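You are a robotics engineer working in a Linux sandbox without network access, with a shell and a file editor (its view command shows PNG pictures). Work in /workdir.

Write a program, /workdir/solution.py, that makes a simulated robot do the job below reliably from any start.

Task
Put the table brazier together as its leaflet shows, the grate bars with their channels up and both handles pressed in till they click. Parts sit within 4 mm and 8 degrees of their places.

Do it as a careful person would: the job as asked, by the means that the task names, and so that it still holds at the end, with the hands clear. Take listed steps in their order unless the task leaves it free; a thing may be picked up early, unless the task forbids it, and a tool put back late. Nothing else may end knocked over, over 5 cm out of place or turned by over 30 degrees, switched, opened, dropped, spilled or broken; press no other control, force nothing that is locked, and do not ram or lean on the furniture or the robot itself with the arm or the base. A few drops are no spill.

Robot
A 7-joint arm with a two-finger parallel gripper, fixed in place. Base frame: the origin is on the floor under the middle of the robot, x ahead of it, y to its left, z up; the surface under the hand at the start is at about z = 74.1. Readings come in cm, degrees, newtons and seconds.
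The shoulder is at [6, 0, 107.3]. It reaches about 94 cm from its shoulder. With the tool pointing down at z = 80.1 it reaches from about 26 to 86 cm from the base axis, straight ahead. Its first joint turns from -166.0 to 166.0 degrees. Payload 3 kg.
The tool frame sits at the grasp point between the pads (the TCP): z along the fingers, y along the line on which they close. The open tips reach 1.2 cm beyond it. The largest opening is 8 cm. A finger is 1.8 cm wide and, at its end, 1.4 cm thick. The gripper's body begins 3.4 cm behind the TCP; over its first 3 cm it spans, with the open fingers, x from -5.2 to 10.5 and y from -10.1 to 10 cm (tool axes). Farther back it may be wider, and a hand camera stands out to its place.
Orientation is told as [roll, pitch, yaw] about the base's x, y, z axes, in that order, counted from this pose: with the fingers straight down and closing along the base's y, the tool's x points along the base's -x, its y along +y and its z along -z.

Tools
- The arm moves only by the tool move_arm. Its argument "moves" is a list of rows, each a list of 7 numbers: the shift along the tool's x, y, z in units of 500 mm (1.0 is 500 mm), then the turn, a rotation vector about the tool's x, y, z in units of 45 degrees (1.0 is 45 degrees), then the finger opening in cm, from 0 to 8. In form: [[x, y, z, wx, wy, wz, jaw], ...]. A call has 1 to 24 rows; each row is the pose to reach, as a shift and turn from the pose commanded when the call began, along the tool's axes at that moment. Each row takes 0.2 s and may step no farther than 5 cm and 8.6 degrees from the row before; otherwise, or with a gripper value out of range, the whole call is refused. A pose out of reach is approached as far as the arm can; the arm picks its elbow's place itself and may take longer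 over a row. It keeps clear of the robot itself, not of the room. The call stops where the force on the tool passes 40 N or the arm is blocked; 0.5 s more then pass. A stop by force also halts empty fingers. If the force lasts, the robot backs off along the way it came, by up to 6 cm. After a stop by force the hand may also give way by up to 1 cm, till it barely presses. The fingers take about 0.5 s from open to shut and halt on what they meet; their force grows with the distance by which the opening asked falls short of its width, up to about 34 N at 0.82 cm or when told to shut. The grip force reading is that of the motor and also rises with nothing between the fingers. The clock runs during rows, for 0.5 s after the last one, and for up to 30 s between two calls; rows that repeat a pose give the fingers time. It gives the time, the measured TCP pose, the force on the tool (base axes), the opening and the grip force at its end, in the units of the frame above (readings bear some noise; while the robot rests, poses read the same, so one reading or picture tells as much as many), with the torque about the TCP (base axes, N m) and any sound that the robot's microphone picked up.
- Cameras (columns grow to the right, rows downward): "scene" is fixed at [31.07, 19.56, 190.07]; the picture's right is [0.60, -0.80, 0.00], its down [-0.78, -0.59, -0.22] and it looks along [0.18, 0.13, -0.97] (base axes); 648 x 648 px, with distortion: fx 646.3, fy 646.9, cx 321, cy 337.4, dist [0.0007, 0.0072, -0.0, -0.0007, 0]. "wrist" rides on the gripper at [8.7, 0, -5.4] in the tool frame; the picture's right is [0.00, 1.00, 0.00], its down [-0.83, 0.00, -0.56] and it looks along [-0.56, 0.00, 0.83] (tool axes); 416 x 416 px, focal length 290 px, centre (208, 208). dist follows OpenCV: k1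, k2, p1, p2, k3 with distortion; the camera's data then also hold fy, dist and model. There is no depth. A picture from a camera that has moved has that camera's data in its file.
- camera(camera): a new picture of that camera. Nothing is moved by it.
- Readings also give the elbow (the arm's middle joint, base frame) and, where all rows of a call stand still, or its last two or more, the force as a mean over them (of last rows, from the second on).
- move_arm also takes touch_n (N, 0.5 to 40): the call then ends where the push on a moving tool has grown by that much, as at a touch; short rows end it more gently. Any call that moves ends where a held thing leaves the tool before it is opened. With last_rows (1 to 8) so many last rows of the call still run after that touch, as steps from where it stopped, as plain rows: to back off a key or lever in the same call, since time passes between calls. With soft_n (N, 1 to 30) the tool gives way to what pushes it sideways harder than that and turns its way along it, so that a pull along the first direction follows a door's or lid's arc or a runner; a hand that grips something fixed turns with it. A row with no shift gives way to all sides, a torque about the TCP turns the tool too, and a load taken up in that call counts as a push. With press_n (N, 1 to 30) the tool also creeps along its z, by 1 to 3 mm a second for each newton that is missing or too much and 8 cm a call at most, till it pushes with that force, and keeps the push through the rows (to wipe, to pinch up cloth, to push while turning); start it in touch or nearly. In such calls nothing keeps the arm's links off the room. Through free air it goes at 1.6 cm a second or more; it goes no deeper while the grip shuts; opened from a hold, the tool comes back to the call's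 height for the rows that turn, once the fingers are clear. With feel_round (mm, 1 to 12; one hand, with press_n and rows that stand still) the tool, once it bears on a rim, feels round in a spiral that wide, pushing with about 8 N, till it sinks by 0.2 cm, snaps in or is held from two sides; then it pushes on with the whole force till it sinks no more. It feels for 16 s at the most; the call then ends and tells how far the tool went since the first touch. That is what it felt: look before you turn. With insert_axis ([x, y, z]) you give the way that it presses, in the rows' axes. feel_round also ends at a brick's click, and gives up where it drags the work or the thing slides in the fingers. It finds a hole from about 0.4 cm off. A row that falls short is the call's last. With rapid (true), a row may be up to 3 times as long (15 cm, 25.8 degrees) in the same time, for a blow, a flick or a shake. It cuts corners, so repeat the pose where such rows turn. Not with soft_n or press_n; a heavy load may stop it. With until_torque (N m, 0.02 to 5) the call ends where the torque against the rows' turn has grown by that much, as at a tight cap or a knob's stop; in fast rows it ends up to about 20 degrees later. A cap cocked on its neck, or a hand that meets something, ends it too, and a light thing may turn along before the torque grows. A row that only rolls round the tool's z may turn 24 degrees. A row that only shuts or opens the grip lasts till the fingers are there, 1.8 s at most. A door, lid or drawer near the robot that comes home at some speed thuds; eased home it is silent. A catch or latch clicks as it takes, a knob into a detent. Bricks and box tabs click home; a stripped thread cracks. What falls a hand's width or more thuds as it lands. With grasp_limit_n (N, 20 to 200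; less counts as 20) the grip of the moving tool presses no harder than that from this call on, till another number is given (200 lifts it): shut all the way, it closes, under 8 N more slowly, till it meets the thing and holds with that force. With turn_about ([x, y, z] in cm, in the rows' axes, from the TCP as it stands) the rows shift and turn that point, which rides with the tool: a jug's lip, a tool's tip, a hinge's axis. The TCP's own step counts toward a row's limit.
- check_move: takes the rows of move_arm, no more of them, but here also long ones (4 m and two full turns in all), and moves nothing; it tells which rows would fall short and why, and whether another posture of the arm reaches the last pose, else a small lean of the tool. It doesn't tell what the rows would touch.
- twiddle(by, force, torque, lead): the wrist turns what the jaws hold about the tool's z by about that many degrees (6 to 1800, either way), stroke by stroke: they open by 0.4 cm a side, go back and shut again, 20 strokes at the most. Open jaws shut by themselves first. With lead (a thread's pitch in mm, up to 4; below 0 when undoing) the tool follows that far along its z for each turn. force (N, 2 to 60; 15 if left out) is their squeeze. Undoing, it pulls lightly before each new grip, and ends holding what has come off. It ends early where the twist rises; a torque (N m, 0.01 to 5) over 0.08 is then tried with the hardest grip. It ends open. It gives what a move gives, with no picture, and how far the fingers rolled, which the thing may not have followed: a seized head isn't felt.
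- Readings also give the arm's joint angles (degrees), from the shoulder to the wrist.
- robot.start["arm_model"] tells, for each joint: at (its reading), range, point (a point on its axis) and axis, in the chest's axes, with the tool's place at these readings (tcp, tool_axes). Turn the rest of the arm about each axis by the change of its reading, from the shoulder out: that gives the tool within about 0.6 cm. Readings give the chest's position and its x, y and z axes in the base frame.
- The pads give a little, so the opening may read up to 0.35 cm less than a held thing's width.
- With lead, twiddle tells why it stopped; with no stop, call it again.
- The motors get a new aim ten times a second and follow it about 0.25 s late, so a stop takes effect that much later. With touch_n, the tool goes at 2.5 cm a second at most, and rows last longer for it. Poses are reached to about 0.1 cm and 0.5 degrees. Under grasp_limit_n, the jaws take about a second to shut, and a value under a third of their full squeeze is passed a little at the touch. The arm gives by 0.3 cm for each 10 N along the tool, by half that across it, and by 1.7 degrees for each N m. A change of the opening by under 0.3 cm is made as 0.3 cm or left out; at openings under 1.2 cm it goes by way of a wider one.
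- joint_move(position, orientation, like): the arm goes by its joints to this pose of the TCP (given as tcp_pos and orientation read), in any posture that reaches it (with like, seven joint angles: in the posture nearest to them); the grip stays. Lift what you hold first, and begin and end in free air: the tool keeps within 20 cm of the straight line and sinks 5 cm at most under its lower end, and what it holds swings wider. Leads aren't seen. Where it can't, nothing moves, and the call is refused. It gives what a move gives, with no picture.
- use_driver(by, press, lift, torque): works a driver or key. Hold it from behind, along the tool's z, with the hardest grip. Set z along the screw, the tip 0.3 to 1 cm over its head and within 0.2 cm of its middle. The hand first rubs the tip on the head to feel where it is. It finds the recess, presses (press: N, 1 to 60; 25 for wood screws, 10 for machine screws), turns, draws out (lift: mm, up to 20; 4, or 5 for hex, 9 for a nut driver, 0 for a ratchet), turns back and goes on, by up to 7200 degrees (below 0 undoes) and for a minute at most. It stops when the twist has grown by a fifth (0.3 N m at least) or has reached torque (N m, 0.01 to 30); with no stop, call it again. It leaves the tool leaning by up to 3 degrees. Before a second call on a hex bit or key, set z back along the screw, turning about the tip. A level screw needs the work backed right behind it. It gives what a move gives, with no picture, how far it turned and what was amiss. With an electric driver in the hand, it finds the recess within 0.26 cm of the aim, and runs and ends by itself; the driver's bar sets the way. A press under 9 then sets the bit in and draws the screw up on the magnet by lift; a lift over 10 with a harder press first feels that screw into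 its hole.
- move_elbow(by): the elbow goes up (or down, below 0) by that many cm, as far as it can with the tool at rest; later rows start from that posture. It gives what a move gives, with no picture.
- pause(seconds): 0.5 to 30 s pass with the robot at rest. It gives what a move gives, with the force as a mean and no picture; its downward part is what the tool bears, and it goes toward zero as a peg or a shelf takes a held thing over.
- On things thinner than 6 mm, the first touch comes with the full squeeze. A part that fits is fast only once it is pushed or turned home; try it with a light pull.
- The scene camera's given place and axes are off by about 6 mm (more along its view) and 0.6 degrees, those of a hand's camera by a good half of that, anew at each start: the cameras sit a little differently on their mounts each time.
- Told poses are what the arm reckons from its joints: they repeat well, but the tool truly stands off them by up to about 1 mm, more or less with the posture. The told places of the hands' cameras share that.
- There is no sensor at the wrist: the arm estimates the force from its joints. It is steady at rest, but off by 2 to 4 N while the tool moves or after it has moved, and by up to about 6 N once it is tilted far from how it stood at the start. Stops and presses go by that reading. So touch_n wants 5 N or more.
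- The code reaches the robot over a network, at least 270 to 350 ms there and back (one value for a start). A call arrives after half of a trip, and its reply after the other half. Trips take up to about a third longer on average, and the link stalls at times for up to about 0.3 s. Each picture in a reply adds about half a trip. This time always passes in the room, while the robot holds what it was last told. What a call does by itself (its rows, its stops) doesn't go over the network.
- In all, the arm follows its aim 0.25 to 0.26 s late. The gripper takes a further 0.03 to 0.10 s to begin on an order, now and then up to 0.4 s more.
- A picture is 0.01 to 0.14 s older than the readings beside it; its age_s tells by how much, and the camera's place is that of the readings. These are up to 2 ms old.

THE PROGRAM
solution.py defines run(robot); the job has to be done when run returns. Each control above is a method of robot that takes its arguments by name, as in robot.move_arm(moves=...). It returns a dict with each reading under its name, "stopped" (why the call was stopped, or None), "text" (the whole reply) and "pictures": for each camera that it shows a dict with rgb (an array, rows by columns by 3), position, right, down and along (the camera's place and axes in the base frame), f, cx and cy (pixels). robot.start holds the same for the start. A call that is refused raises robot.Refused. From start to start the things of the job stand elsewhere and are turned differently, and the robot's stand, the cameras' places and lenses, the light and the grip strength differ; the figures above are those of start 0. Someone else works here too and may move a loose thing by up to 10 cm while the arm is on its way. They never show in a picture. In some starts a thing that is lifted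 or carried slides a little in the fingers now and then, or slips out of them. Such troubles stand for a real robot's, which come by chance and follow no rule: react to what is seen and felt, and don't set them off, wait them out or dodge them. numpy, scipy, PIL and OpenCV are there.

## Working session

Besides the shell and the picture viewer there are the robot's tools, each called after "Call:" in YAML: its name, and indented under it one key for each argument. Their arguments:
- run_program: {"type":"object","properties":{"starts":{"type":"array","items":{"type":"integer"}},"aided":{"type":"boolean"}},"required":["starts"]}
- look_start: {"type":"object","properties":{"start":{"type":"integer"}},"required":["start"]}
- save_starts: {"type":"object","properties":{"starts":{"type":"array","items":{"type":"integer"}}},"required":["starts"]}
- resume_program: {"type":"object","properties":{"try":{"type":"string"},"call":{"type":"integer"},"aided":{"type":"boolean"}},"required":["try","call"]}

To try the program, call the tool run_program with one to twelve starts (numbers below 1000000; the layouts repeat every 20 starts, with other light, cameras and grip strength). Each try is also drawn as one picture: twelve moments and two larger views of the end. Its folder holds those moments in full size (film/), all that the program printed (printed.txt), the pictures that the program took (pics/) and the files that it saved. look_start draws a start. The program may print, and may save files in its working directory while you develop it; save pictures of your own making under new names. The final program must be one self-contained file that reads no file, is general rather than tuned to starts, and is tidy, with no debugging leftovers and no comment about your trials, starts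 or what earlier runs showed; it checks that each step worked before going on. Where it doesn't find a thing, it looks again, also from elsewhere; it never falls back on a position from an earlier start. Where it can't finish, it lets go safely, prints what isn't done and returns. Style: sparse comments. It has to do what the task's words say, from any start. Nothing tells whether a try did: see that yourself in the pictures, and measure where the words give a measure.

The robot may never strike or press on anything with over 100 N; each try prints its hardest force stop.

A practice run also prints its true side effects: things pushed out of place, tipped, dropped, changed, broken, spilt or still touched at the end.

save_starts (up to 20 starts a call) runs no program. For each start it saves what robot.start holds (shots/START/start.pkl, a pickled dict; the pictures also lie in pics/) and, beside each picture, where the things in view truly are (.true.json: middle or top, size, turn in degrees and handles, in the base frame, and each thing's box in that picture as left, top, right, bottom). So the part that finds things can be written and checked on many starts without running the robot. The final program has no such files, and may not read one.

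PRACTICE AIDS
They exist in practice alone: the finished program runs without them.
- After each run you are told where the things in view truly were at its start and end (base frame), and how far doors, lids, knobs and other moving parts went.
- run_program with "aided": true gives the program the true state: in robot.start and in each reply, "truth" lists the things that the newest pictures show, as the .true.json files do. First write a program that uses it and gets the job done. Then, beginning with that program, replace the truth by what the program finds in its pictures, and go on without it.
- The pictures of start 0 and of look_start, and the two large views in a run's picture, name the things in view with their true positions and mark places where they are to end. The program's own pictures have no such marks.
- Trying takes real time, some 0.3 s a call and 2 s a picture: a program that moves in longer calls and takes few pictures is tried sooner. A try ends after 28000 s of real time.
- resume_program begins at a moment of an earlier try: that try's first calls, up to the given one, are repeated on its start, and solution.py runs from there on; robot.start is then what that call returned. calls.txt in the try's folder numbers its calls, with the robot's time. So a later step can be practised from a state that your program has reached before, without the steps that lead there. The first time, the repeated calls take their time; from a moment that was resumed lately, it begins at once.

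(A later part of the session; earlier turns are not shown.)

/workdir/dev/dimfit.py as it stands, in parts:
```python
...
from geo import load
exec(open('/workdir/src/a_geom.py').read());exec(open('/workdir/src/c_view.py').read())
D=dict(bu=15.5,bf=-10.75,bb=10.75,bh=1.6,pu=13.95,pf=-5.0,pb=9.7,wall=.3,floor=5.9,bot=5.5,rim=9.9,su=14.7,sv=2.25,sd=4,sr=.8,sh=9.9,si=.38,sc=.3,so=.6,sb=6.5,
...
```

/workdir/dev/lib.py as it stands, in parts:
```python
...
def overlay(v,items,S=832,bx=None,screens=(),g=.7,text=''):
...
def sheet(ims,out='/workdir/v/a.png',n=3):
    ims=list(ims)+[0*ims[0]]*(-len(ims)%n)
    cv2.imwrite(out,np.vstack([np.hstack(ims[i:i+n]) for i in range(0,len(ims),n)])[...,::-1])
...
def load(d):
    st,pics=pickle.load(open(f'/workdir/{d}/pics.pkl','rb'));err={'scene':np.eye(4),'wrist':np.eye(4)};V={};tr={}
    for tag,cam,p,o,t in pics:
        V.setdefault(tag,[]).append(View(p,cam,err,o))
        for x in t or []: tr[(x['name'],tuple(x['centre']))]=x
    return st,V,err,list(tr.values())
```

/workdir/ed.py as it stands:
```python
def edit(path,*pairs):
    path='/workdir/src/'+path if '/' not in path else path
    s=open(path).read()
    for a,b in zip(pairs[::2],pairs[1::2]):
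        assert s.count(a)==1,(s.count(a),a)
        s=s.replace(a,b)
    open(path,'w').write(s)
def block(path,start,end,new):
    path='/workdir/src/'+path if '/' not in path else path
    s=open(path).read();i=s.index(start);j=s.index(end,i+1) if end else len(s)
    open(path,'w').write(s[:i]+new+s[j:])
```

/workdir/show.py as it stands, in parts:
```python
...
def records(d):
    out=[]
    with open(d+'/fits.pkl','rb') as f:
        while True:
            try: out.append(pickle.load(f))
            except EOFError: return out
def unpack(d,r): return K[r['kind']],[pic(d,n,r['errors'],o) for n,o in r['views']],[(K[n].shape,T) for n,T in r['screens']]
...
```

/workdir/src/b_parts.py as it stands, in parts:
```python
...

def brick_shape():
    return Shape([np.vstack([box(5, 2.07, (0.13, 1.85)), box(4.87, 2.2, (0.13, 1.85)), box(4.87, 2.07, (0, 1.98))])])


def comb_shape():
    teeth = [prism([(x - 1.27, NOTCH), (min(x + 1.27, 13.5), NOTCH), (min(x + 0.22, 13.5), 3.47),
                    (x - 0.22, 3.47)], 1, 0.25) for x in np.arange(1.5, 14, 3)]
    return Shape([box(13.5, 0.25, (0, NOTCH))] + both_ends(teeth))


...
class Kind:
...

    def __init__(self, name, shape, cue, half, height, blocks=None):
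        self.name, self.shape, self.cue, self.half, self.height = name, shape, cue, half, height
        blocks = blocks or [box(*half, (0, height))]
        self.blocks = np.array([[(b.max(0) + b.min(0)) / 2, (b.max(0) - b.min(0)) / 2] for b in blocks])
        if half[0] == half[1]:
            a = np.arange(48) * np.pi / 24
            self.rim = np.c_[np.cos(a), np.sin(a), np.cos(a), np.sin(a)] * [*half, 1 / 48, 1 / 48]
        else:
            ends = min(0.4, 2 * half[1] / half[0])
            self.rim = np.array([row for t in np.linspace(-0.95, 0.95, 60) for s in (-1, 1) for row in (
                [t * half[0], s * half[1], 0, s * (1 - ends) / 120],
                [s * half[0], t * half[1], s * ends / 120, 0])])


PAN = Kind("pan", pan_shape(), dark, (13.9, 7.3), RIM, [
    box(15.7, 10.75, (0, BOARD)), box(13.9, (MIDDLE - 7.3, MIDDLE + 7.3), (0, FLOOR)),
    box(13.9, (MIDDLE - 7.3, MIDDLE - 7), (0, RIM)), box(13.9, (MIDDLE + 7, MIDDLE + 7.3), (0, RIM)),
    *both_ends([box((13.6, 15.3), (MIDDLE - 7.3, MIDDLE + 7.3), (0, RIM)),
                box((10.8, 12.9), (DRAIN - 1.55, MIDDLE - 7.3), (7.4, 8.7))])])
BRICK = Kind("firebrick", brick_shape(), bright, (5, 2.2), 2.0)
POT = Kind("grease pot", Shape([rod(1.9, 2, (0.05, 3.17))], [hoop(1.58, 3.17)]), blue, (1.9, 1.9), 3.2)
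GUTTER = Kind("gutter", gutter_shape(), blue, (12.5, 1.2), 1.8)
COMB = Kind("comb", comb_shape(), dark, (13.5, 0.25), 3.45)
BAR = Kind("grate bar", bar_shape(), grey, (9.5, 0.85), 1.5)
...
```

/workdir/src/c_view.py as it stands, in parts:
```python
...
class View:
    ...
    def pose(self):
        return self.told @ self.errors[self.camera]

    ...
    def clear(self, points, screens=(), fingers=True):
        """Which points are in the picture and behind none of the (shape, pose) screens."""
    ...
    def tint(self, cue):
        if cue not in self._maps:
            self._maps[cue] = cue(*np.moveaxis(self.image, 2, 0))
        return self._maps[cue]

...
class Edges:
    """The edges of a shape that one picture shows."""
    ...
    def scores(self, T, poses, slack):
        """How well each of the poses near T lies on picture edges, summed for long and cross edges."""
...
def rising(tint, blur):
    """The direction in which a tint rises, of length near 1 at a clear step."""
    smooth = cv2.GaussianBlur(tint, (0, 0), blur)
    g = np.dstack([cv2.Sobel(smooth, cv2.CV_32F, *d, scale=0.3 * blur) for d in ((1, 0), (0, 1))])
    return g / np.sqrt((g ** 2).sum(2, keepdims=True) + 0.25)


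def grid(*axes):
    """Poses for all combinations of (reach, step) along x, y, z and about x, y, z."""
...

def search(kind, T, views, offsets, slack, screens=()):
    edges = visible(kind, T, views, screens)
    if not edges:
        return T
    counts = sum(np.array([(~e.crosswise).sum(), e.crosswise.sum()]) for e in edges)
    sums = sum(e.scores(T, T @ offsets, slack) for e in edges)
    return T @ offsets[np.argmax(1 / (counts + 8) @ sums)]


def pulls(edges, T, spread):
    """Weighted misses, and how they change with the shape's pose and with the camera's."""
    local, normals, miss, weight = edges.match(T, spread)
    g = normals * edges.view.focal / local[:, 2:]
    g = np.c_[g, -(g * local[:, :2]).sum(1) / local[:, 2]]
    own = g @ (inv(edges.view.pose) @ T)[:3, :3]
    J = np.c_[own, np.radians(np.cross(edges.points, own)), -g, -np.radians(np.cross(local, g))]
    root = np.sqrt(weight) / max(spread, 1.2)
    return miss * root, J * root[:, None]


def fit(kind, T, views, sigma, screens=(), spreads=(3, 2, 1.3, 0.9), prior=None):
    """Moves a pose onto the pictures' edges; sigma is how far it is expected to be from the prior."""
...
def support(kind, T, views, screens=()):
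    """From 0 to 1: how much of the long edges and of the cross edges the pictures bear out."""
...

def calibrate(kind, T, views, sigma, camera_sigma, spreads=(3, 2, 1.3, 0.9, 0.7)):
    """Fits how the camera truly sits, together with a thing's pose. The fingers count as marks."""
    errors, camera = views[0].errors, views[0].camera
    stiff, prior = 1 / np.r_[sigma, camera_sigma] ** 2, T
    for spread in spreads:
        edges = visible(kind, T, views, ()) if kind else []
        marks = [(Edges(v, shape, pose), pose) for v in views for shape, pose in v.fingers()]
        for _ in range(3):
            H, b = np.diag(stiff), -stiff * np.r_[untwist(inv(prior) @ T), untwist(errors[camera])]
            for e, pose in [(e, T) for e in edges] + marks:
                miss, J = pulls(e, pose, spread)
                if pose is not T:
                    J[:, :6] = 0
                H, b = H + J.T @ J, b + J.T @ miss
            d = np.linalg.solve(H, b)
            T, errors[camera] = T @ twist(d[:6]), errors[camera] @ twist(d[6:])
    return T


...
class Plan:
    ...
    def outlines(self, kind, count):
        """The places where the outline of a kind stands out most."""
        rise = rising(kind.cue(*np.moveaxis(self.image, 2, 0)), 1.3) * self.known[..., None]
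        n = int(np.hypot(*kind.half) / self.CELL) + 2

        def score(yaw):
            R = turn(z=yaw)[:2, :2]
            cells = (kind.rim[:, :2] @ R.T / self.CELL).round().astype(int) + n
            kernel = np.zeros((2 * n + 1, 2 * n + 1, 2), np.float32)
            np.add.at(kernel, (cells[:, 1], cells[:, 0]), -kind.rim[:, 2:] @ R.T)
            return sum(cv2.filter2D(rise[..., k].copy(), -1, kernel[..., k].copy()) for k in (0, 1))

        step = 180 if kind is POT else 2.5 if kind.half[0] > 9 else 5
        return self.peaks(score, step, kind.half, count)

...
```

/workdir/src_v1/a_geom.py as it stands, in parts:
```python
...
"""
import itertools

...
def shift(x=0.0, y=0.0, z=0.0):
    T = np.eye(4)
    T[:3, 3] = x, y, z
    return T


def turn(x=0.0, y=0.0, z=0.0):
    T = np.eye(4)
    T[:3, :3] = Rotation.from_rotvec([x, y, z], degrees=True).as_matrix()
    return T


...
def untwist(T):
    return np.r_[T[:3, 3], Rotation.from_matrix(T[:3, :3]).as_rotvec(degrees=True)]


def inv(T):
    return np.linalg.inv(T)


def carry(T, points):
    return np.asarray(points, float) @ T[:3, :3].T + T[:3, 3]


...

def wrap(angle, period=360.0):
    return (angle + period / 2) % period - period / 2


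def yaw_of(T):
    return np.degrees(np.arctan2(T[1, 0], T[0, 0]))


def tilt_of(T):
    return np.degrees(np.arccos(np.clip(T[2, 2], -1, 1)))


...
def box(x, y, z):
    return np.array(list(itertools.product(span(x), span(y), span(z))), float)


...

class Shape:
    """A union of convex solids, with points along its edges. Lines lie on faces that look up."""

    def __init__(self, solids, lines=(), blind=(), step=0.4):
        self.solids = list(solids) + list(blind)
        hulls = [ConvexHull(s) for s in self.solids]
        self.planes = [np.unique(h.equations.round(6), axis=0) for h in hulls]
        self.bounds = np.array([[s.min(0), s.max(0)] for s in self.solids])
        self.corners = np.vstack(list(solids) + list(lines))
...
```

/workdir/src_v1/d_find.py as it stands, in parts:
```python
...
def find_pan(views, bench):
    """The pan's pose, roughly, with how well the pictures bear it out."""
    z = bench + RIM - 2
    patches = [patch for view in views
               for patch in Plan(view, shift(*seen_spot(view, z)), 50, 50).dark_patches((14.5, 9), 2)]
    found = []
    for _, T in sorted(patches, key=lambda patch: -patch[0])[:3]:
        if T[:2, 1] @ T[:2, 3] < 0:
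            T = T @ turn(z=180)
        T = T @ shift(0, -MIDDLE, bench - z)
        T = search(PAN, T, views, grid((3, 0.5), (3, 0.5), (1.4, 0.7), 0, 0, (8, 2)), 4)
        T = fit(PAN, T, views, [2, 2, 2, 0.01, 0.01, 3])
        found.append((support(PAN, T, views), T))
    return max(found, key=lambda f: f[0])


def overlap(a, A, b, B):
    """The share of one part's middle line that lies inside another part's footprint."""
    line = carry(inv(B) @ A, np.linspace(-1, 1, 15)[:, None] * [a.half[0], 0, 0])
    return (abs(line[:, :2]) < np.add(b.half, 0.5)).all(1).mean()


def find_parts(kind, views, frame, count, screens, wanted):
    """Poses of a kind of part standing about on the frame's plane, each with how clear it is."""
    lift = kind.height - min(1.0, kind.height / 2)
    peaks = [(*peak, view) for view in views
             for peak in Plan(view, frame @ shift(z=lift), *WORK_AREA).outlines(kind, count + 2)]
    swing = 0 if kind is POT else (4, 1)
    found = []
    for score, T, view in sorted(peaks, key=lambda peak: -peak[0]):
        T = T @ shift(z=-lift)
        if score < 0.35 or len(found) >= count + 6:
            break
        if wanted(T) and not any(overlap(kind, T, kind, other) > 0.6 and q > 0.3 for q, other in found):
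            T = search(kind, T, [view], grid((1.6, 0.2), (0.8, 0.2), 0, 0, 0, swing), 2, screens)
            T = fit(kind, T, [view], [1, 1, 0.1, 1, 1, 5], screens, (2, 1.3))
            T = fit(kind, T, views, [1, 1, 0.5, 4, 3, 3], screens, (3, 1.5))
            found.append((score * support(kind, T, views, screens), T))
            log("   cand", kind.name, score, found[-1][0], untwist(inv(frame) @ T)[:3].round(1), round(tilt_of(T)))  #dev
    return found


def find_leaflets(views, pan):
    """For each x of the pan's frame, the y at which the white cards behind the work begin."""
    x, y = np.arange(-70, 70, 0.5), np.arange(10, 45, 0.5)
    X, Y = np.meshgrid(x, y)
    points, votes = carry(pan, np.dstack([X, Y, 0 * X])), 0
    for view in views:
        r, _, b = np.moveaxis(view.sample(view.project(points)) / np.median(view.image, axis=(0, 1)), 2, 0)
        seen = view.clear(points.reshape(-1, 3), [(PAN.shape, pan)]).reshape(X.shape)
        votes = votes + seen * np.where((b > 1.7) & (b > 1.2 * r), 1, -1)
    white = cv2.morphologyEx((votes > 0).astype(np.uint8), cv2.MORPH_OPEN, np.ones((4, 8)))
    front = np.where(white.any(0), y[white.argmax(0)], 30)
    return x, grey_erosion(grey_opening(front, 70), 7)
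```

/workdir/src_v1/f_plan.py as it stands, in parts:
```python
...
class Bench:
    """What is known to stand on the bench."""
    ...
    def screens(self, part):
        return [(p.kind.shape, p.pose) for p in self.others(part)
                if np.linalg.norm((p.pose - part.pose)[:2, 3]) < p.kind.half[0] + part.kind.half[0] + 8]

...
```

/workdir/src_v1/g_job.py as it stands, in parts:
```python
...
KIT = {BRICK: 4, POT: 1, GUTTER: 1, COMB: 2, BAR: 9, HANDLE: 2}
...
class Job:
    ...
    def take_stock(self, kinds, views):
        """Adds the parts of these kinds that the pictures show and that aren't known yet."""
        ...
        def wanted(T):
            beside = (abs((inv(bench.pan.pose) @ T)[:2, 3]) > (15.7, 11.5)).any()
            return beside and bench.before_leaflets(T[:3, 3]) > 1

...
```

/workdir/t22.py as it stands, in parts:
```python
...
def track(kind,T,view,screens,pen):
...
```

View /workdir/v/a.png

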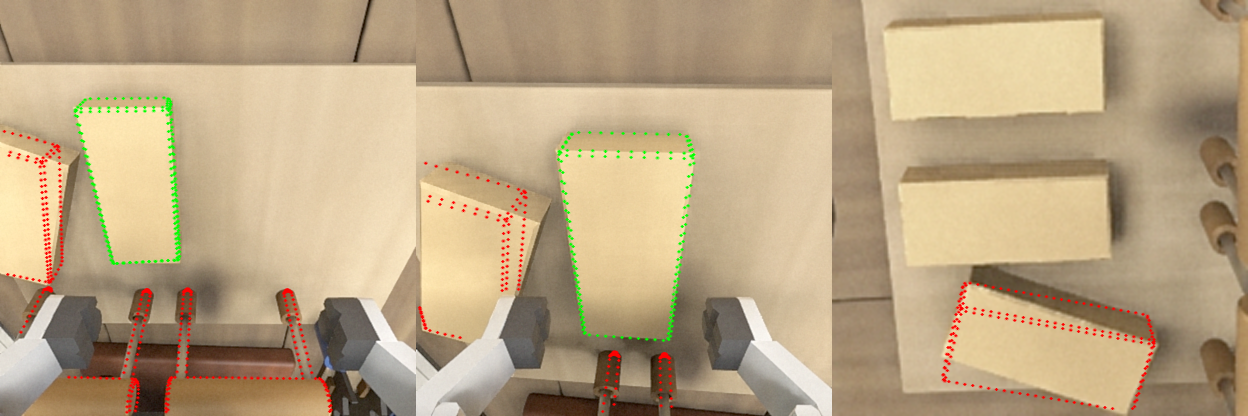

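```bash
cd /workdir && cat > t24.py <<'E'
exec(open('t22.py').read().split("rng=")[0])
import copy
def variant(k,cue,shape=None):
    k=copy.copy(k);k.cue=cue;k.shape=shape or k.shape;return k
V={'cue':variant(BRICK,bright),'plain':variant(BRICK,None),'boxcue':variant(BRICK,bright,Shape([box(4.97,2.17,(0.03,1.95))])),'box':variant(BRICK,None,Shape([box(4.97,2.17,(0.03,1.95))]))}
res={}
for d in sorted(glob.glob('/workdir/runs/015*')):
    R=records(d)
    for r in R:
        if r['kind']!='firebrick' or not r['truth'] or r['n']>100: continue
        k,vs,sc=unpack(d,r)
        if np.linalg.norm(carry(r['before'],[0,0,1])-r['truth']['centre'])>1: continue
        for name,k in V.items():
            if r['tag']=='hold': T=track(k,r['before'],vs[0],[],.02);tag='hold'
            elif len(vs)==2:
                T=search(k,r['before'],vs,grid((0.8,0.1),(0.4,0.05),(0.2,0.1)),3,sc);T=fit(k,T,vs,(1,1,.5,5,3,3),sc,(4,2.5,1.5,1));tag='two'
            else:
                T=search(k,r['before'],vs,grid((0.8,0.1),(0.4,0.05)),3,sc);T=fit(k,T,vs,(1,1,.03,.2,.2,3),sc,(4,2.5,1.5,1));tag='one%d'%(T[2,3]>78)
            res.setdefault((tag,name),[]).append(np.r_[T[:3,:3].T@(carry(T,[0,0,1])-r['truth']['centre']),tilt_of(T)-r['truth']['tilt'],support(k,T,vs,sc)])
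        if r['tag']=='hold':
            T=r['before'];res.setdefault((tag,'prior'),[]).append(np.r_[T[:3,:3].T@(carry(T,[0,0,1])-r['truth']['centre']),tilt_of(T)-r['truth']['tilt'],0])
for k in sorted(res): v=np.array(res[k]);print(k,len(v),v.mean(0),v.std(0),abs(v).max(0)[:4])
print(r['truth'])
E
python3 t24.py
```

```text
('hold', 'box') 23 [-0.1   0.01  0.    0.1   0.81] [0.05 0.04 0.06 0.48 0.03] [0.21 0.11 0.14 1.11]
('hold', 'boxcue') 23 [-0.09  0.01 -0.    0.1   0.75] [0.06 0.04 0.06 0.49 0.03] [0.21 0.11 0.15 1.11]
('hold', 'cue') 23 [-0.09 -0.01  0.06  0.22  0.61] [0.06 0.05 0.05 0.48 0.02] [0.23 0.1  0.17 1.28]
('hold', 'plain') 23 [-0.12  0.    0.04  0.18  0.67] [0.08 0.05 0.05 0.52 0.03] [0.27 0.1  0.16 1.32]
('hold', 'prior') 23 [-0.    0.01  0.06  0.08  0.  ] [0.06 0.04 0.16 0.5  0.  ] [0.14 0.1  0.64 1.13]
('one0', 'box') 30 [ 0.02 -0.06  0.    1.51  0.71] [0.09 0.07 0.09 1.71 0.08] [0.26 0.23 0.31 6.79]
('one0', 'boxcue') 30 [ 0.02 -0.06 -0.    1.54  0.58] [0.09 0.07 0.09 1.72 0.07] [0.24 0.23 0.31 6.79]
('one0', 'cue') 30 [-0.   -0.02  0.01  1.54  0.54] [0.08 0.06 0.09 1.71 0.06] [0.26 0.17 0.31 6.77]
('one0', 'plain') 30 [-0.   -0.03  0.01  1.51  0.65] [0.09 0.06 0.09 1.69 0.07] [0.32 0.17 0.31 6.83]
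('one1', 'box') 23 [-0.07 -0.02  0.    0.13  0.86] [0.05 0.06 0.07 0.12 0.02] [0.17 0.11 0.18 0.38]
('one1', 'boxcue') 23 [-0.06 -0.02 -0.    0.09  0.8 ] [0.05 0.05 0.07 0.09 0.02] [0.16 0.11 0.17 0.33]
('one1', 'cue') 23 [-0.02 -0.01  0.01  0.07  0.65] [0.05 0.06 0.07 0.05 0.03] [0.11 0.14 0.15 0.18]
('one1', 'plain') 23 [-0.02 -0.01  0.01  0.06  0.75] [0.04 0.06 0.07 0.04 0.04] [0.11 0.14 0.16 0.14]
('two', 'box') 29 [ 0.   -0.03 -0.06  1.19  0.72] [0.07 0.04 0.07 1.05 0.05] [0.12 0.1  0.17 4.  ]
('two', 'boxcue') 29 [-0.   -0.03 -0.06  1.63  0.6 ] [0.06 0.04 0.07 1.89 0.05] [0.11 0.1  0.2  7.98]
('two', 'cue') 29 [-0.01 -0.01 -0.    0.8   0.52] [0.07 0.04 0.06 1.5  0.05] [0.16 0.08 0.15 7.55]
('two', 'plain') 29 [ 0.   -0.02  0.02  0.6   0.63] [0.08 0.04 0.06 1.23 0.06] [0.19 0.08 0.17 6.9 ]
{'name': 'brazier pan', 'centre': [58.5, 14.6, 79.9], 'size': [31.4, 21.5, 9.9], 'yaw': -84.0, 'tilt': 0, 'foot_top_z': [75.0, 84.9]}
```

```bash
cd /workdir && sed -i "s/^V=.*/V={n:variant(BRICK,None,Shape([box(*n[:2],n[2:])])) for n in [(5,2.2,0,2),(5,2.17,0,2.03),(5.03,2.17,0,2.0),(4.97,2.15,0,2.0)]}/" t24.py && python3 t24.py
```

```text
Traceback (most recent call last):
  File "/workdir/t24.py", line 22, in <module>
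    for k in sorted(res): v=np.array(res[k]);print(k,len(v),v.mean(0),v.std(0),abs(v).max(0)[:4])
             ~~~~~~^^^^^
TypeError: '<' not supported between instances of 'str' and 'tuple'
```

```bash
cd /workdir && sed -i "s/sorted(res)/sorted(res,key=str)/; /^print(r\[/d" t24.py && python3 t24.py | grep -v one0; cat > t23.py <<'E'
import sys;A=sys.argv[1:];sys.argv=sys.argv[:1]
exec(open('show.py').read().split("if __name__")[0])
ims=[];S=Shape([box(5,2.2,(0,2))])
for s in(41,44,48):
    d=glob.glob('runs/015_start%d'%s)[0];R=records(d)
    r=[r for r in R if r['tag']=='hold'][0];k,vs,sc=unpack(d,r)
    ims.append(overlay(vs[-1],[(S,r['before'])],416,bx=(88,150,240)))
sheet(ims)
E
python3 t23.py
```

```text
('hold', 'prior') 23 [-0.    0.01  0.06  0.08  0.  ] [0.06 0.04 0.16 0.5  0.  ] [0.14 0.1  0.64 1.13]
('hold', (4.97, 2.15, 0, 2.0)) 23 [-0.15  0.01 -0.01  0.11  0.8 ] [0.06 0.04 0.06 0.46 0.03] [0.29 0.11 0.13 1.08]
('hold', (5, 2.17, 0, 2.03)) 23 [-0.08  0.01 -0.09  0.1   0.8 ] [0.06 0.04 0.06 0.46 0.03] [0.21 0.09 0.19 1.09]
('hold', (5, 2.2, 0, 2)) 23 [-0.02  0.01 -0.11  0.09  0.79] [0.06 0.04 0.06 0.49 0.03] [0.12 0.11 0.22 1.11]
('hold', (5.03, 2.17, 0, 2.0)) 23 [-0.06  0.01 -0.06  0.12  0.8 ] [0.06 0.04 0.06 0.45 0.03] [0.18 0.11 0.17 1.07]
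('one1', (4.97, 2.15, 0, 2.0)) 23 [-0.09 -0.04 -0.02  0.15  0.85] [0.07 0.05 0.07 0.06 0.03] [0.21 0.12 0.17 0.29]
('one1', (5, 2.17, 0, 2.03)) 23 [-0.09 -0.01 -0.03  0.18  0.87] [0.04 0.05 0.06 0.05 0.03] [0.18 0.09 0.13 0.26]
('one1', (5, 2.2, 0, 2)) 23 [-0.06 -0.   -0.05  0.06  0.88] [0.04 0.05 0.06 0.03 0.03] [0.16 0.09 0.15 0.12]
('one1', (5.03, 2.17, 0, 2.0)) 23 [-0.06 -0.01 -0.03  0.24  0.86] [0.04 0.05 0.07 0.07 0.03] [0.15 0.1  0.14 0.31]
('two', (4.97, 2.15, 0, 2.0)) 29 [ 0.02 -0.03 -0.07  2.24  0.69] [0.07 0.04 0.07 2.07 0.06] [0.14 0.1  0.24 6.9 ]
('two', (5, 2.17, 0, 2.03)) 29 [-0.01 -0.03 -0.15  1.48  0.7 ] [0.06 0.04 0.07 1.66 0.05] [0.17 0.09 0.28 5.98]
('two', (5, 2.2, 0, 2)) 29 [-0.03 -0.02 -0.17  0.82  0.72] [0.06 0.04 0.06 0.43 0.05] [0.16 0.08 0.28 1.92]
('two', (5.03, 2.17, 0, 2.0)) 29 [-0.02 -0.03 -0.13  1.39  0.7 ] [0.07 0.04 0.07 1.51 0.05] [0.2  0.09 0.25 5.86]
```

View /workdir/v/a.png

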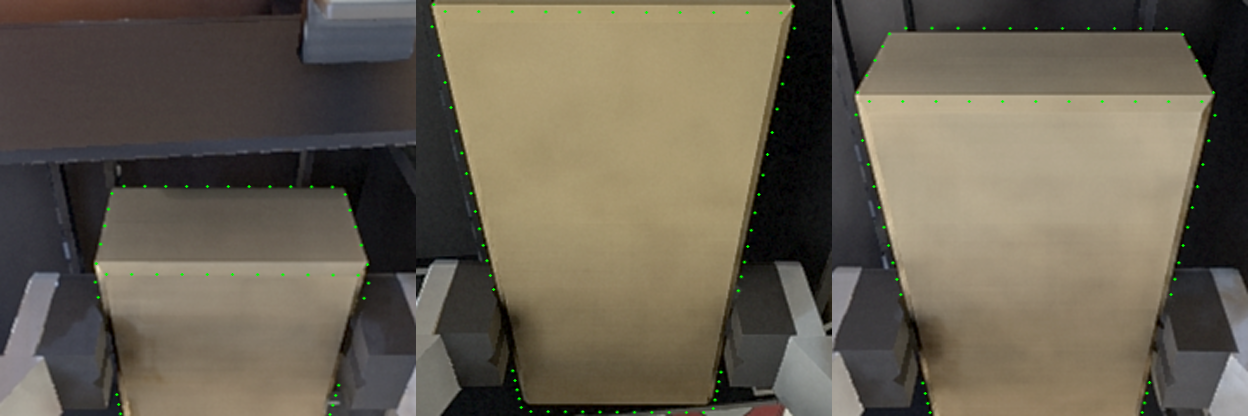

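```bash
cd /workdir && python3 - <<'E'
from ed import *
block('b_parts.py','def brick_shape','def comb_shape','')
edit('b_parts.py','brick_shape()','Shape([box(5, 2.2, (0, 1.87))])')
E
cat > t25.py <<'E'
exec(open('dev/lib.py').read())
cal=pickle.load(open('dev/cal.pkl','rb'))
def log(*a): pass
if sys.argv[1]=='plain':
    def visible(kind, T, views, screens):
        return [e for e in (Edges(v, kind.shape, T, screens) for v in views) if len(e)]
res={}
for d in sorted(cal)[slice(*map(int,sys.argv[2:]))if sys.argv[2:] else slice(None)]:
    st,V,err,tr=load(d);T,e=cal[d];err.update(e);t0=time.time()
    j=Job.__new__(Job);b=j.bench=Bench(T,find_leaflets(V['over'],T));vs=V['over']+V['survey']
    j.take_stock(KIT,vs);line=''
    for p in b.parts:
        c=carry(p.pose,[0,0,p.kind.height/2]);c_=[t for t in tr if p.kind.name.split()[-1] in t['name']]
        if not c_: continue
        t=min(c_,key=lambda t:np.linalg.norm(c-t['centre']));e=np.r_[p.pose[:3,:3].T@(c-t['centre']),0 if p.kind is POT else wrap(yaw_of(p.pose)-t['yaw'],90),tilt_of(p.pose)-t['tilt'],support(p.kind,p.pose,vs,b.screens(p))]
        res.setdefault(p.kind.name,[]).append(e)
        if (abs(e[:5])>[.5,.3,.4,2,9]).any(): line+=' %s%s'%(p.kind.name[-5:],e.round(1))
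    if line or len(b.parts)!=19: print(d.split('start')[1],len(b.parts),line[:200],'%.0fs'%(time.time()-t0))
for k,v in res.items(): v=np.array(v);print(k,np.median(abs(v),0),'minsup %.2f'%v[:,5].min())
E
export OMP_NUM_THREADS=1 OPENBLAS_NUM_THREADS=1; (python3 t25.py cue > o1.txt &  python3 t25.py plain > o2.txt; wait); cat o1.txt; echo; cat o2.txt
```

```text
25 19  brick[ -3.2 -12.1  -0.2 -14.    1.1   0.7] e bar[ 0.2  0.4  0.1 -3.5  1.7  0.5] 15s
7 19  brick[-0.1  0.1 -0.2  0.2 10.   0.6] brick[14.4  8.  -0.1  8.3  0.9  0.6] 14s
0 19  brick[ -1.8  -9.9   0.  -26.8   0.8   0.7] 15s
10 19  brick[  2.5 -10.3  -0.1 -32.5   0.6   0.7] 13s
21 19  brick[  9.9  -7.8   1.6 -36.8   9.1   0.7] e bar[ 0.   0.1 -0.1  0.1  9.4  0.7] 12s
34 19  brick[ 0.1  7.7 -0.3  0.4  0.9  0.6] brick[ 0.1  0.3 -0.5  0.7  3.5  0.6] 12s
36 19  brick[ 0.  -7.7 -0.2 -0.5  0.9  0.6] brick[-0.1 -1.1  0.4 -3.5  3.9  0.4] e bar[-0.1 -0.4 -0.1 -4.3  3.6  0.5] e bar[ 0.  -0.4  0.   1.7  2.3  0.5] comb[ 0.9  3.4 -2.9 -1.  22.6  0.4] 12s
37 19  brick[  8.7   5.6  -0.2 -18.4   1.5   0.5] e bar[-0.2  0.2  0.   2.8  2.4  0.5] 12s
6 19  brick[ 0.   0.2 -0.5  0.2  6.8  0.5] e bar[ 0.  -0.1  0.3 -0.2  9.5  0.5] brick[  3.9  -6.9   0.3 -16.9   4.9   0.4] e bar[-0.1  0.9  0.1 -2.2  1.9  0.6] 12s
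9 19  brick[ -5.1 -10.4   1.  -11.6   8.3   0.7] utter[  0.1  -0.1   0.7  -0.4 -18.    0.6] e bar[ 0.  -0.7 -0.   3.2  6.   0.5] 15s
firebrick [0.13 0.1  0.16 0.43 1.41 0.6 ] minsup 0.40
gutter [0.04 0.04 0.05 0.14 0.95 0.66] minsup 0.58
grate bar [0.05 0.07 0.09 0.29 1.22 0.6 ] minsup 0.48
comb [0.07 0.05 0.05 0.18 1.68 0.66] minsup 0.40

25 19  brick[ -3.2 -12.2  -0.2 -14.3   1.2   0.8] e bar[ 0.1 -0.7  0.2 -5.8  2.1  0.7] 14s
7 19  brick[14.4  8.1 -0.2  8.3  0.1  0.8] e bar[-0.2  1.5  0.  -0.2  1.8  0.8] e bar[ 0.1 -1.4  0.2  0.3  0.7  0.8] e bar[ 0.  -0.6  0.1 -1.6  3.4  0.7] e bar[ 0.   0.7 -0.3  5.7  5.1  0.6] 14s
0 19  brick[ -1.7  -9.9  -0.1 -26.8   0.6   0.9] 15s
10 19  brick[  2.5 -10.4  -0.2 -32.3   0.8   0.9] e bar[ 0.9 -0.  -0.3  0.4  1.3  0.7] e bar[ 0.1 -0.1 -0.4 -0.2  2.3  0.7] e bar[-0.4 -0.1  0.7 -0.3  2.9  0.7] e bar[ 0.1 -1.1 -0.5  5.7  2.5  0.6] e bar[ 0 13s
21 19  brick[  9.9  -7.8   1.5 -36.9   8.8   0.9] e bar[ 0.1  0.1 -0.2  0.2  9.   0.8] e bar[-0.3  0.4  0.2 -0.7  5.8  0.7] 11s
34 19  brick[ 0.1  7.7 -0.2 -0.1  0.6  0.9] e bar[-1.7  0.  -0.1  1.2  1.5  0.8] 11s
36 19  brick[-0.  -7.7 -0.2  0.1  1.1  0.9] e bar[-0.1 -1.5  0.3 -0.7  2.4  0.8] e bar[ 0.  -1.2  0.1  4.8  3.1  0.7] comb[ 2.4  3.5 -1.3 -0.9 19.4  0.5] 11s
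37 19  brick[  8.7   5.6  -0.2 -18.4   1.7   0.8] e bar[-0.5 -0.3 -0.2 -4.9  2.3  0.7] e bar[-0.4  1.3 -0.1 -3.1  0.6  0.6] 11s
6 19  brick[  4.4  -6.1  -0.5 -22.    2.1   0.8] e bar[-0.5  0.9  0.1  0.5 10.6  0.5] e bar[-0.1  0.2  0.1  2.8  3.1  0.7] 11s
9 19  brick[ -5.1 -10.5   1.  -11.6   8.3   0.8] utter[ -0.   -0.1   0.8  -0.3 -17.4   0.7] e bar[ 0.1  0.3  0.2 -4.5  4.7  0.8] e bar[-0.  -1.6  0.3  0.7  1.   0.8] e bar[ 0.  -1.6  0.3 -0.4  3.2  0.8] e  13s
firebrick [0.08 0.07 0.14 0.32 1.2  0.84] minsup 0.72
gutter [0.04 0.04 0.06 0.14 0.84 0.82] minsup 0.73
grate bar [0.07 0.08 0.1  0.31 1.05 0.77] minsup 0.52
comb [0.07 0.05 0.04 0.19 1.51 0.74] minsup 0.50
```

```bash
cd /workdir && python3 - <<'E'
from ed import *
block('c_view.py','def search(','def pulls(','''def search(kind, T, views, offsets, slack, screens=(), count=1):
    """The few of these offsets from a pose that suit the pictures best, each with its score."""
    edges = visible(kind, T, views, screens)
    if not edges:
        return [(0.0, T)]
    counts = sum(np.array([(~e.crosswise).sum(), e.crosswise.sum()]) for e in edges)
    score = 1 / (counts + 8) @ sum(e.scores(T, T @ offsets, slack) for e in edges)
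    corners = offsets[:, :3, :3] @ box(*kind.half, (0, kind.height)).T + offsets[:, :3, 3:]
    found = []
    for _ in range(count):
        best = score.argmax()
        found.append((score[best], T @ offsets[best]))
        score[abs(corners - corners[best]).max((1, 2)) < 0.45] = -9
    return found


''')
edit('c_view.py','def calibrate(','''def settle(kind, T, views, offsets, sigma, screens=(), count=2, slack=3):
    """The pose near T that the pictures bear out best, with its support."""
    starts = [T] + [S for _, S in search(kind, T, views, offsets, slack, screens, count)]
    fits = [fit(kind, S, views, sigma, screens, (3, 1.8, 1.1)) for S in starts]
    return max(((support(kind, S, views, screens), S) for S in fits), key=first)


def calibrate(''')
edit('a_geom.py','def wrap(','''def first(row):
    return row[0]


def wrap(''','import itertools','import copy\nimport itertools')
s=open('src/a_geom.py').read()
i=s.index('class Shape');s=s[:i]+s[i:].replace('first','base');open('src/a_geom.py','w').write(s)
edit('b_parts.py','''        self.name, self.shape, self.cue, self.half, self.height = name, shape, cue, half, height
''','''        self.name, self.shape, self.tint, self.half, self.height = name, shape, tint, half, height
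        self.cue = None if tint is bright else tint
''','name, shape, cue, half, height, blocks=None','name, shape, tint, half, height, blocks=None',
'''s * ends / 120, 0])])
''','''s * ends / 120, 0])])

    def plain(self):
        """The same kind, to be seen against any ground."""
        other = copy.copy(self)
        other.cue = None
        return other
''')
edit('c_view.py','rising(kind.cue(*np.moveaxis(self.image','rising(kind.tint(*np.moveaxis(self.image')
edit('d_find.py','''(8, 2)), 4)''','''(8, 2)), 4)[0][1]''','key=lambda f: f[0]','key=first')
block('d_find.py','    swing = 0 if','def find_leaflets','''    swing = 0 if kind is POT else (6, 0.75) if kind.half[0] > 9 else (10, 2)
    found = []
    for score, T, view in sorted(peaks, key=first, reverse=True):
        T = T @ shift(z=-lift)
        if score < 0.35 or len(found) >= count + 6:
            break
        if wanted(T) and not any(overlap(kind, T, kind, other) > 0.6 and q > 0.3 for q, other in found):
            T = search(kind, T, [view], grid((1.6, 0.2), (0.8, 0.2)), 2, screens)[0][1]
            tries = [settle(kind, T @ shift(z=abs(roll) / 50) @ turn(x=roll), views,
                            grid((0.6, 0.3), (1.05, 0.15), 0, 0, 0, swing), [1, 1, 0.3, 4, 3, 3], screens, 1)
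                     for roll in ((0, 22, -22) if kind is GUTTER else (0,))]
            quality, T = max(tries, key=first)
            found.append((score * quality, T))
            log("   cand", kind.name, score, quality, untwist(inv(frame) @ T)[:3].round(1), round(tilt_of(T)))  #dev
    return found


''')
E
sed -i 's/if (abs(e\[:5\])>/if abs(e[:2]).max()>5 and p.kind is BRICK: res[p.kind.name].pop();continue\n        if (abs(e[:5])>/' t25.py
export OMP_NUM_THREADS=1 OPENBLAS_NUM_THREADS=1; (python3 t25.py cue 0 5 > o1.txt &  python3 t25.py cue 5 20 > o2.txt; wait); cat o1.txt; echo; cat o2.txt; python3 -c "
import pickle;print(sorted(pickle.load(open('dev/cal.pkl','rb'))))"
```

```text
25 19  e bar[-0.   0.4 -0.5 -0.5  3.6  0.6] 26s
21 19  e bar[ 0.   0.1 -0.1  0.2  9.5  0.7] 25s
firebrick [0.1  0.03 0.09 0.28 1.07 0.83] minsup 0.76
gutter [0.03 0.04 0.08 0.32 1.04 0.67] minsup 0.64
grate bar [0.06 0.08 0.11 0.12 1.14 0.63] minsup 0.52
comb [0.06 0.06 0.06 0.26 1.54 0.66] minsup 0.62

34 19  e bar[-0.  -0.   0.1 -0.5 12.7  0.6] 25s
36 19  comb[ 1.7  3.5 -1.7 -0.8 20.3  0.4] 26s
6 19  e bar[-0.  -0.3  0.5 -1.   7.6  0.6] e bar[-0.1  1.3 -0.3 -3.4 13.7  0.5] 25s
firebrick [0.03 0.06 0.09 0.32 1.15 0.83] minsup 0.79
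gutter [0.04 0.02 0.03 0.12 0.53 0.69] minsup 0.65
comb [0.09 0.04 0.02 0.17 1.98 0.66] minsup 0.44
grate bar [0.04 0.07 0.08 0.32 1.25 0.61] minsup 0.51
['runs/007_start25', 'runs/007_start7', 'runs/008_start0', 'runs/008_start10', 'runs/008_start21', 'runs/008_start34', 'runs/008_start36', 'runs/008_start37', 'runs/008_start6', 'runs/008_start9']
```

```bash
cd /workdir && cat > t26.py <<'E'
exec(open('dev/lib.py').read())
cal=pickle.load(open('dev/cal.pkl','rb'));ims=[]
for d,kinds,n in(('runs/008_start36',[COMB,GUTTER],(1,4,2)),('runs/008_start6',[BAR],(3,5,7))):
    st,V,err,tr=load(d);T,e=cal[d];err.update(e)
    j=Job.__new__(Job);b=j.bench=Bench(T,find_leaflets(V['over'],T));vs=V['over']+V['survey']
    j.take_stock(kinds,vs)
    print([(t['name'][-4:],carry(inv(T),t['centre']).round(1),t['tilt']) for t in tr if kinds[0].name in t['name']][:9])
    sel=sorted(vs,key=lambda v:-sum(len(Edges(v,p.kind.shape,p.pose)) for p in b.parts))[:3]
    ims+=[overlay(v,[(p.kind.shape,p.pose) for p in b.parts[-1:]],416) for v in sel]
sheet(ims)
E
python3 t26.py | grep -v "stock\|cand gut"
```

```text
   cand comb 0.75 0.66 [ -1.6 -18.8   0.1] 2
   cand comb 0.75 0.44 [ -0.  -10.5  -0.2] 20
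   cand comb 0.69 0.42 [  0.  -10.   -1.7] 20
   cand comb 0.64 0.42 [ -0.3 -21.6  -0.9] 17
   cand comb 0.62 0.31 [ -5.8 -11.5  -0.5] 7
   cand comb 0.62 0.32 [  7.5 -11.   -0.9] 8
   cand comb 0.61 0.16 [-17.6 -27.    0.2] 10
   cand comb 0.6 0.3 [  5.3 -27.7   0.4] 4
[('comb', array([ -1.6, -18.8,   2.7]), 0), ('comb', array([ -1.7, -15. ,   2.7]), 0)]
   cand grate bar 0.83 0.59 [-29.7  -7.3   0. ] 1
   cand grate bar 0.82 0.55 [-30.   -3.9   0.1] 1
   cand grate bar 0.8 0.61 [-29.3 -10.7   0.1] 1
   cand grate bar 0.8 0.51 [-30.3  -0.7   0.2] 6
   cand grate bar 0.8 0.61 [-29.  -14.1   0.1] 0
   cand grate bar 0.79 0.59 [-28.6 -17.5   0.1] 0
   cand grate bar 0.78 0.54 [-28.3 -20.9   0.1] 6
   cand grate bar 0.62 0.56 [-30.7   2.4   0.5] 8
   cand grate bar 0.6 0.34 [ -3.1 -25.7  -0.2] 4
   cand grate bar 0.57 0.53 [-31.2   7.2  -0.6] 14
   cand grate bar 0.54 0.26 [ -3.6 -22.4  -0.3] 0
   cand grate bar 0.52 0.36 [ -3.2 -25.3  -0.5] 9
   cand grate bar 0.5 0.24 [21.7  6.7  1. ] 12
   cand grate bar 0.47 0.29 [ 38.6 -27.2   0.2] 4
   cand grate bar 0.46 0.48 [-25.4   6.3   0.7] 8
[(' bar', array([-28.3, -20.9,   2.8]), 0), (' bar', array([-28.6, -17.5,   2.8]), 0), (' bar', array([-29. , -14.1,   2.8]), 0), (' bar', array([-29.3, -10.7,   2.8]), 0), (' bar', array([-29.6,  -7.4,   2.8]), 0), (' bar', array([-30. ,  -4. ,   2.8]), 0), (' bar', array([-30.3,  -0.6,   2.8]), 0), (' bar', array([-30.7,   2.8,   2.8]), 0), (' bar', array([-31. ,   6.2,   2.8]), 0)]
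```

View /workdir/v/a.png

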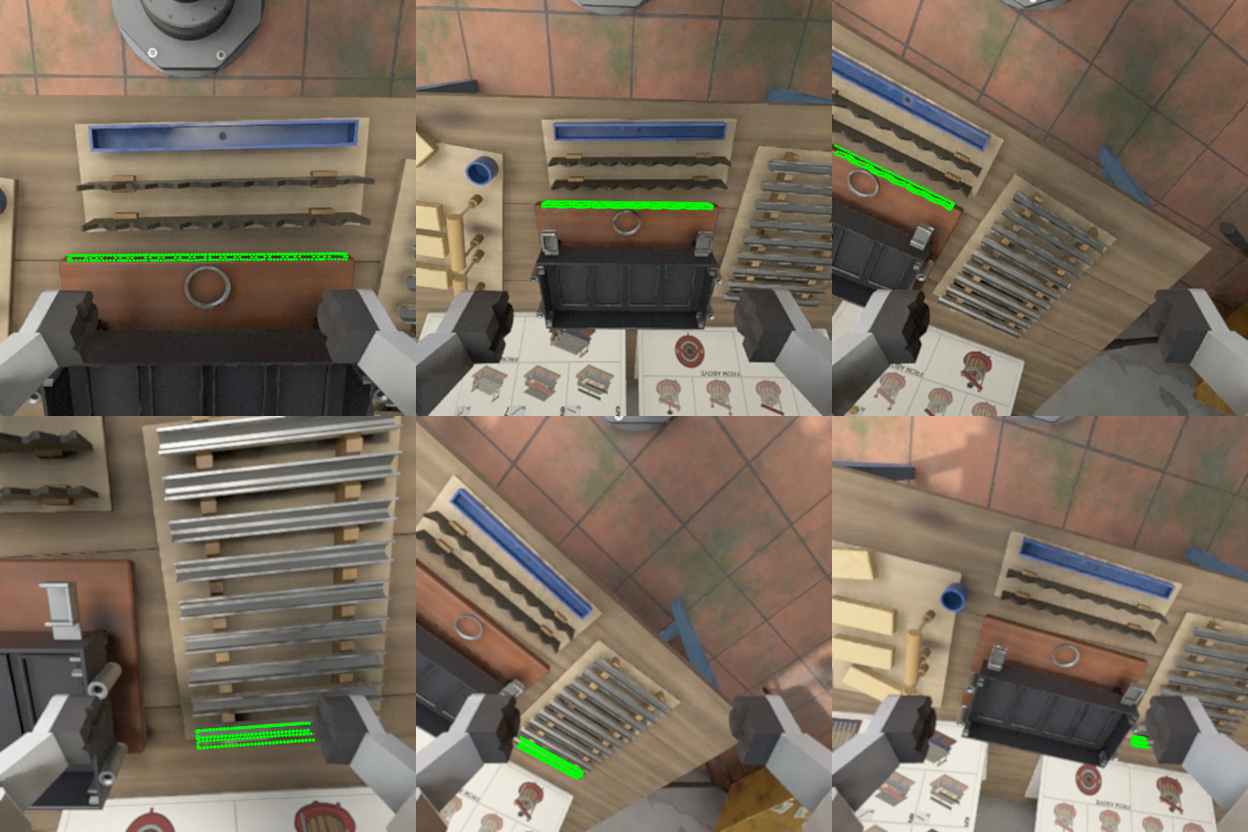

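```bash
cd /workdir && python3 - <<'E'
from ed import *
edit('d_find.py','''        if score < 0.35 or len(found) >= count + 6:
            break
        if wanted(T) and not any(overlap(kind, T, kind, other) > 0.6 and q > 0.3 for q, other in found):
''','''        sure = [other for q, other in found if q > 0.55]
        if score < 0.35 or len(sure) > count or len(found) >= count + (10 if len(sure) < count else 4):
            break
        if wanted(T) and not any(overlap(kind, T, kind, other) > 0.6 for other in sure):
''','''            found.append((score * quality, T))
''','''            astray = max(0, abs(T[2, 3] - frame[2, 3]) - 0.4) / 4 + (not wanted(T))
            found.append((quality * min(1.0, 0.5 + 0.7 * score) - astray, T))
''','score, quality, untwist','score, quality, found[-1][0], untwist')
E
cat > t27.py <<'E'
exec(open('dev/lib.py').read())
cal=pickle.load(open('dev/cal.pkl','rb'));ims=[]
L=[]
def log(*a): L.append(a)
for d in sorted(cal)[slice(*map(int,sys.argv[1:]))]:
    st,V,err,tr=load(d);T,e=cal[d];err.update(e);L.clear();t0=time.time()
    j=Job.__new__(Job);b=j.bench=Bench(T,find_leaflets(V['over'],T));vs=V['over']+V['survey']
    j.take_stock(KIT,vs);line=''
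    for k in KIT:
        acc=[a[2] for a in L if a[0]=='stock' and a[1]==k.name];rej=[a[4] for a in L if 'cand' in a[0] and a[1]==k.name and a[4] not in acc]
        line+=' %s %d %.2f/%.2f(%d)'%(k.name[-5:],len(acc),min(acc),max(rej+[0]),len(rej))
    print(d[14:],line,'%.0f'%(time.time()-t0))
E
export OMP_NUM_THREADS=1 OPENBLAS_NUM_THREADS=1; (python3 t27.py 0 5 > o1.txt &  python3 t27.py 5 20 > o2.txt; wait); cat o1.txt o2.txt
```

```text
25  brick 4 0.76/0.61(2) e pot 1 0.59/0.29(4) utter 1 0.64/0.34(4) comb 2 0.61/0.22(4) e bar 9 0.55/0.29(4) andle 2 0.54/0.52(10) 22
7  brick 4 0.79/0.55(1) e pot 1 0.71/0.33(4) utter 1 0.67/0.24(4) comb 2 0.65/0.39(4) e bar 9 0.55/0.32(9) andle 2 0.54/0.50(10) 23
0  brick 4 0.83/0.72(1) e pot 1 0.74/0.37(4) utter 1 0.74/0.37(4) comb 2 0.70/0.33(4) e bar 9 0.63/0.39(4) andle 2 0.49/0.40(10) 24
10  brick 4 0.72/0.58(1) e pot 1 0.70/0.27(4) utter 1 0.64/0.25(4) comb 2 0.59/0.31(4) e bar 9 0.52/0.53(9) andle 2 0.54/0.52(10) 24
21  brick 4 0.82/0.57(1) e pot 1 0.76/0.34(4) utter 1 0.75/0.32(4) comb 2 0.66/0.37(6) e bar 9 0.58/0.41(4) andle 2 0.54/0.54(10) 22
34  brick 4 0.89/0.60(2) e pot 1 0.76/0.32(4) utter 1 0.74/0.40(4) comb 2 0.71/0.39(4) e bar 9 0.57/0.39(4) andle 2 0.56/0.30(4) 21
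36  brick 4 0.82/0.61(1) e pot 1 0.68/0.32(4) utter 1 0.70/0.26(4) comb 2 0.58/0.30(8) e bar 9 0.57/0.38(4) andle 2 0.57/0.54(4) 23
37  brick 4 0.72/0.62(1) e pot 1 0.65/0.31(4) utter 1 0.65/0.29(4) comb 2 0.59/0.00(4) e bar 9 0.54/0.53(10) andle 2 0.51/0.35(10) 25
6  brick 4 0.78/0.60(2) e pot 1 0.68/0.31(4) utter 1 0.65/0.33(4) comb 2 0.58/0.56(4) e bar 9 0.42/0.52(10) andle 2 0.50/0.50(10) 24
9  brick 4 0.76/0.53(4) e pot 1 0.71/0.31(4) utter 1 0.69/0.27(4) comb 2 0.64/0.48(4) e bar 9 0.55/0.35(4) andle 2 0.59/0.44(4) 21
```

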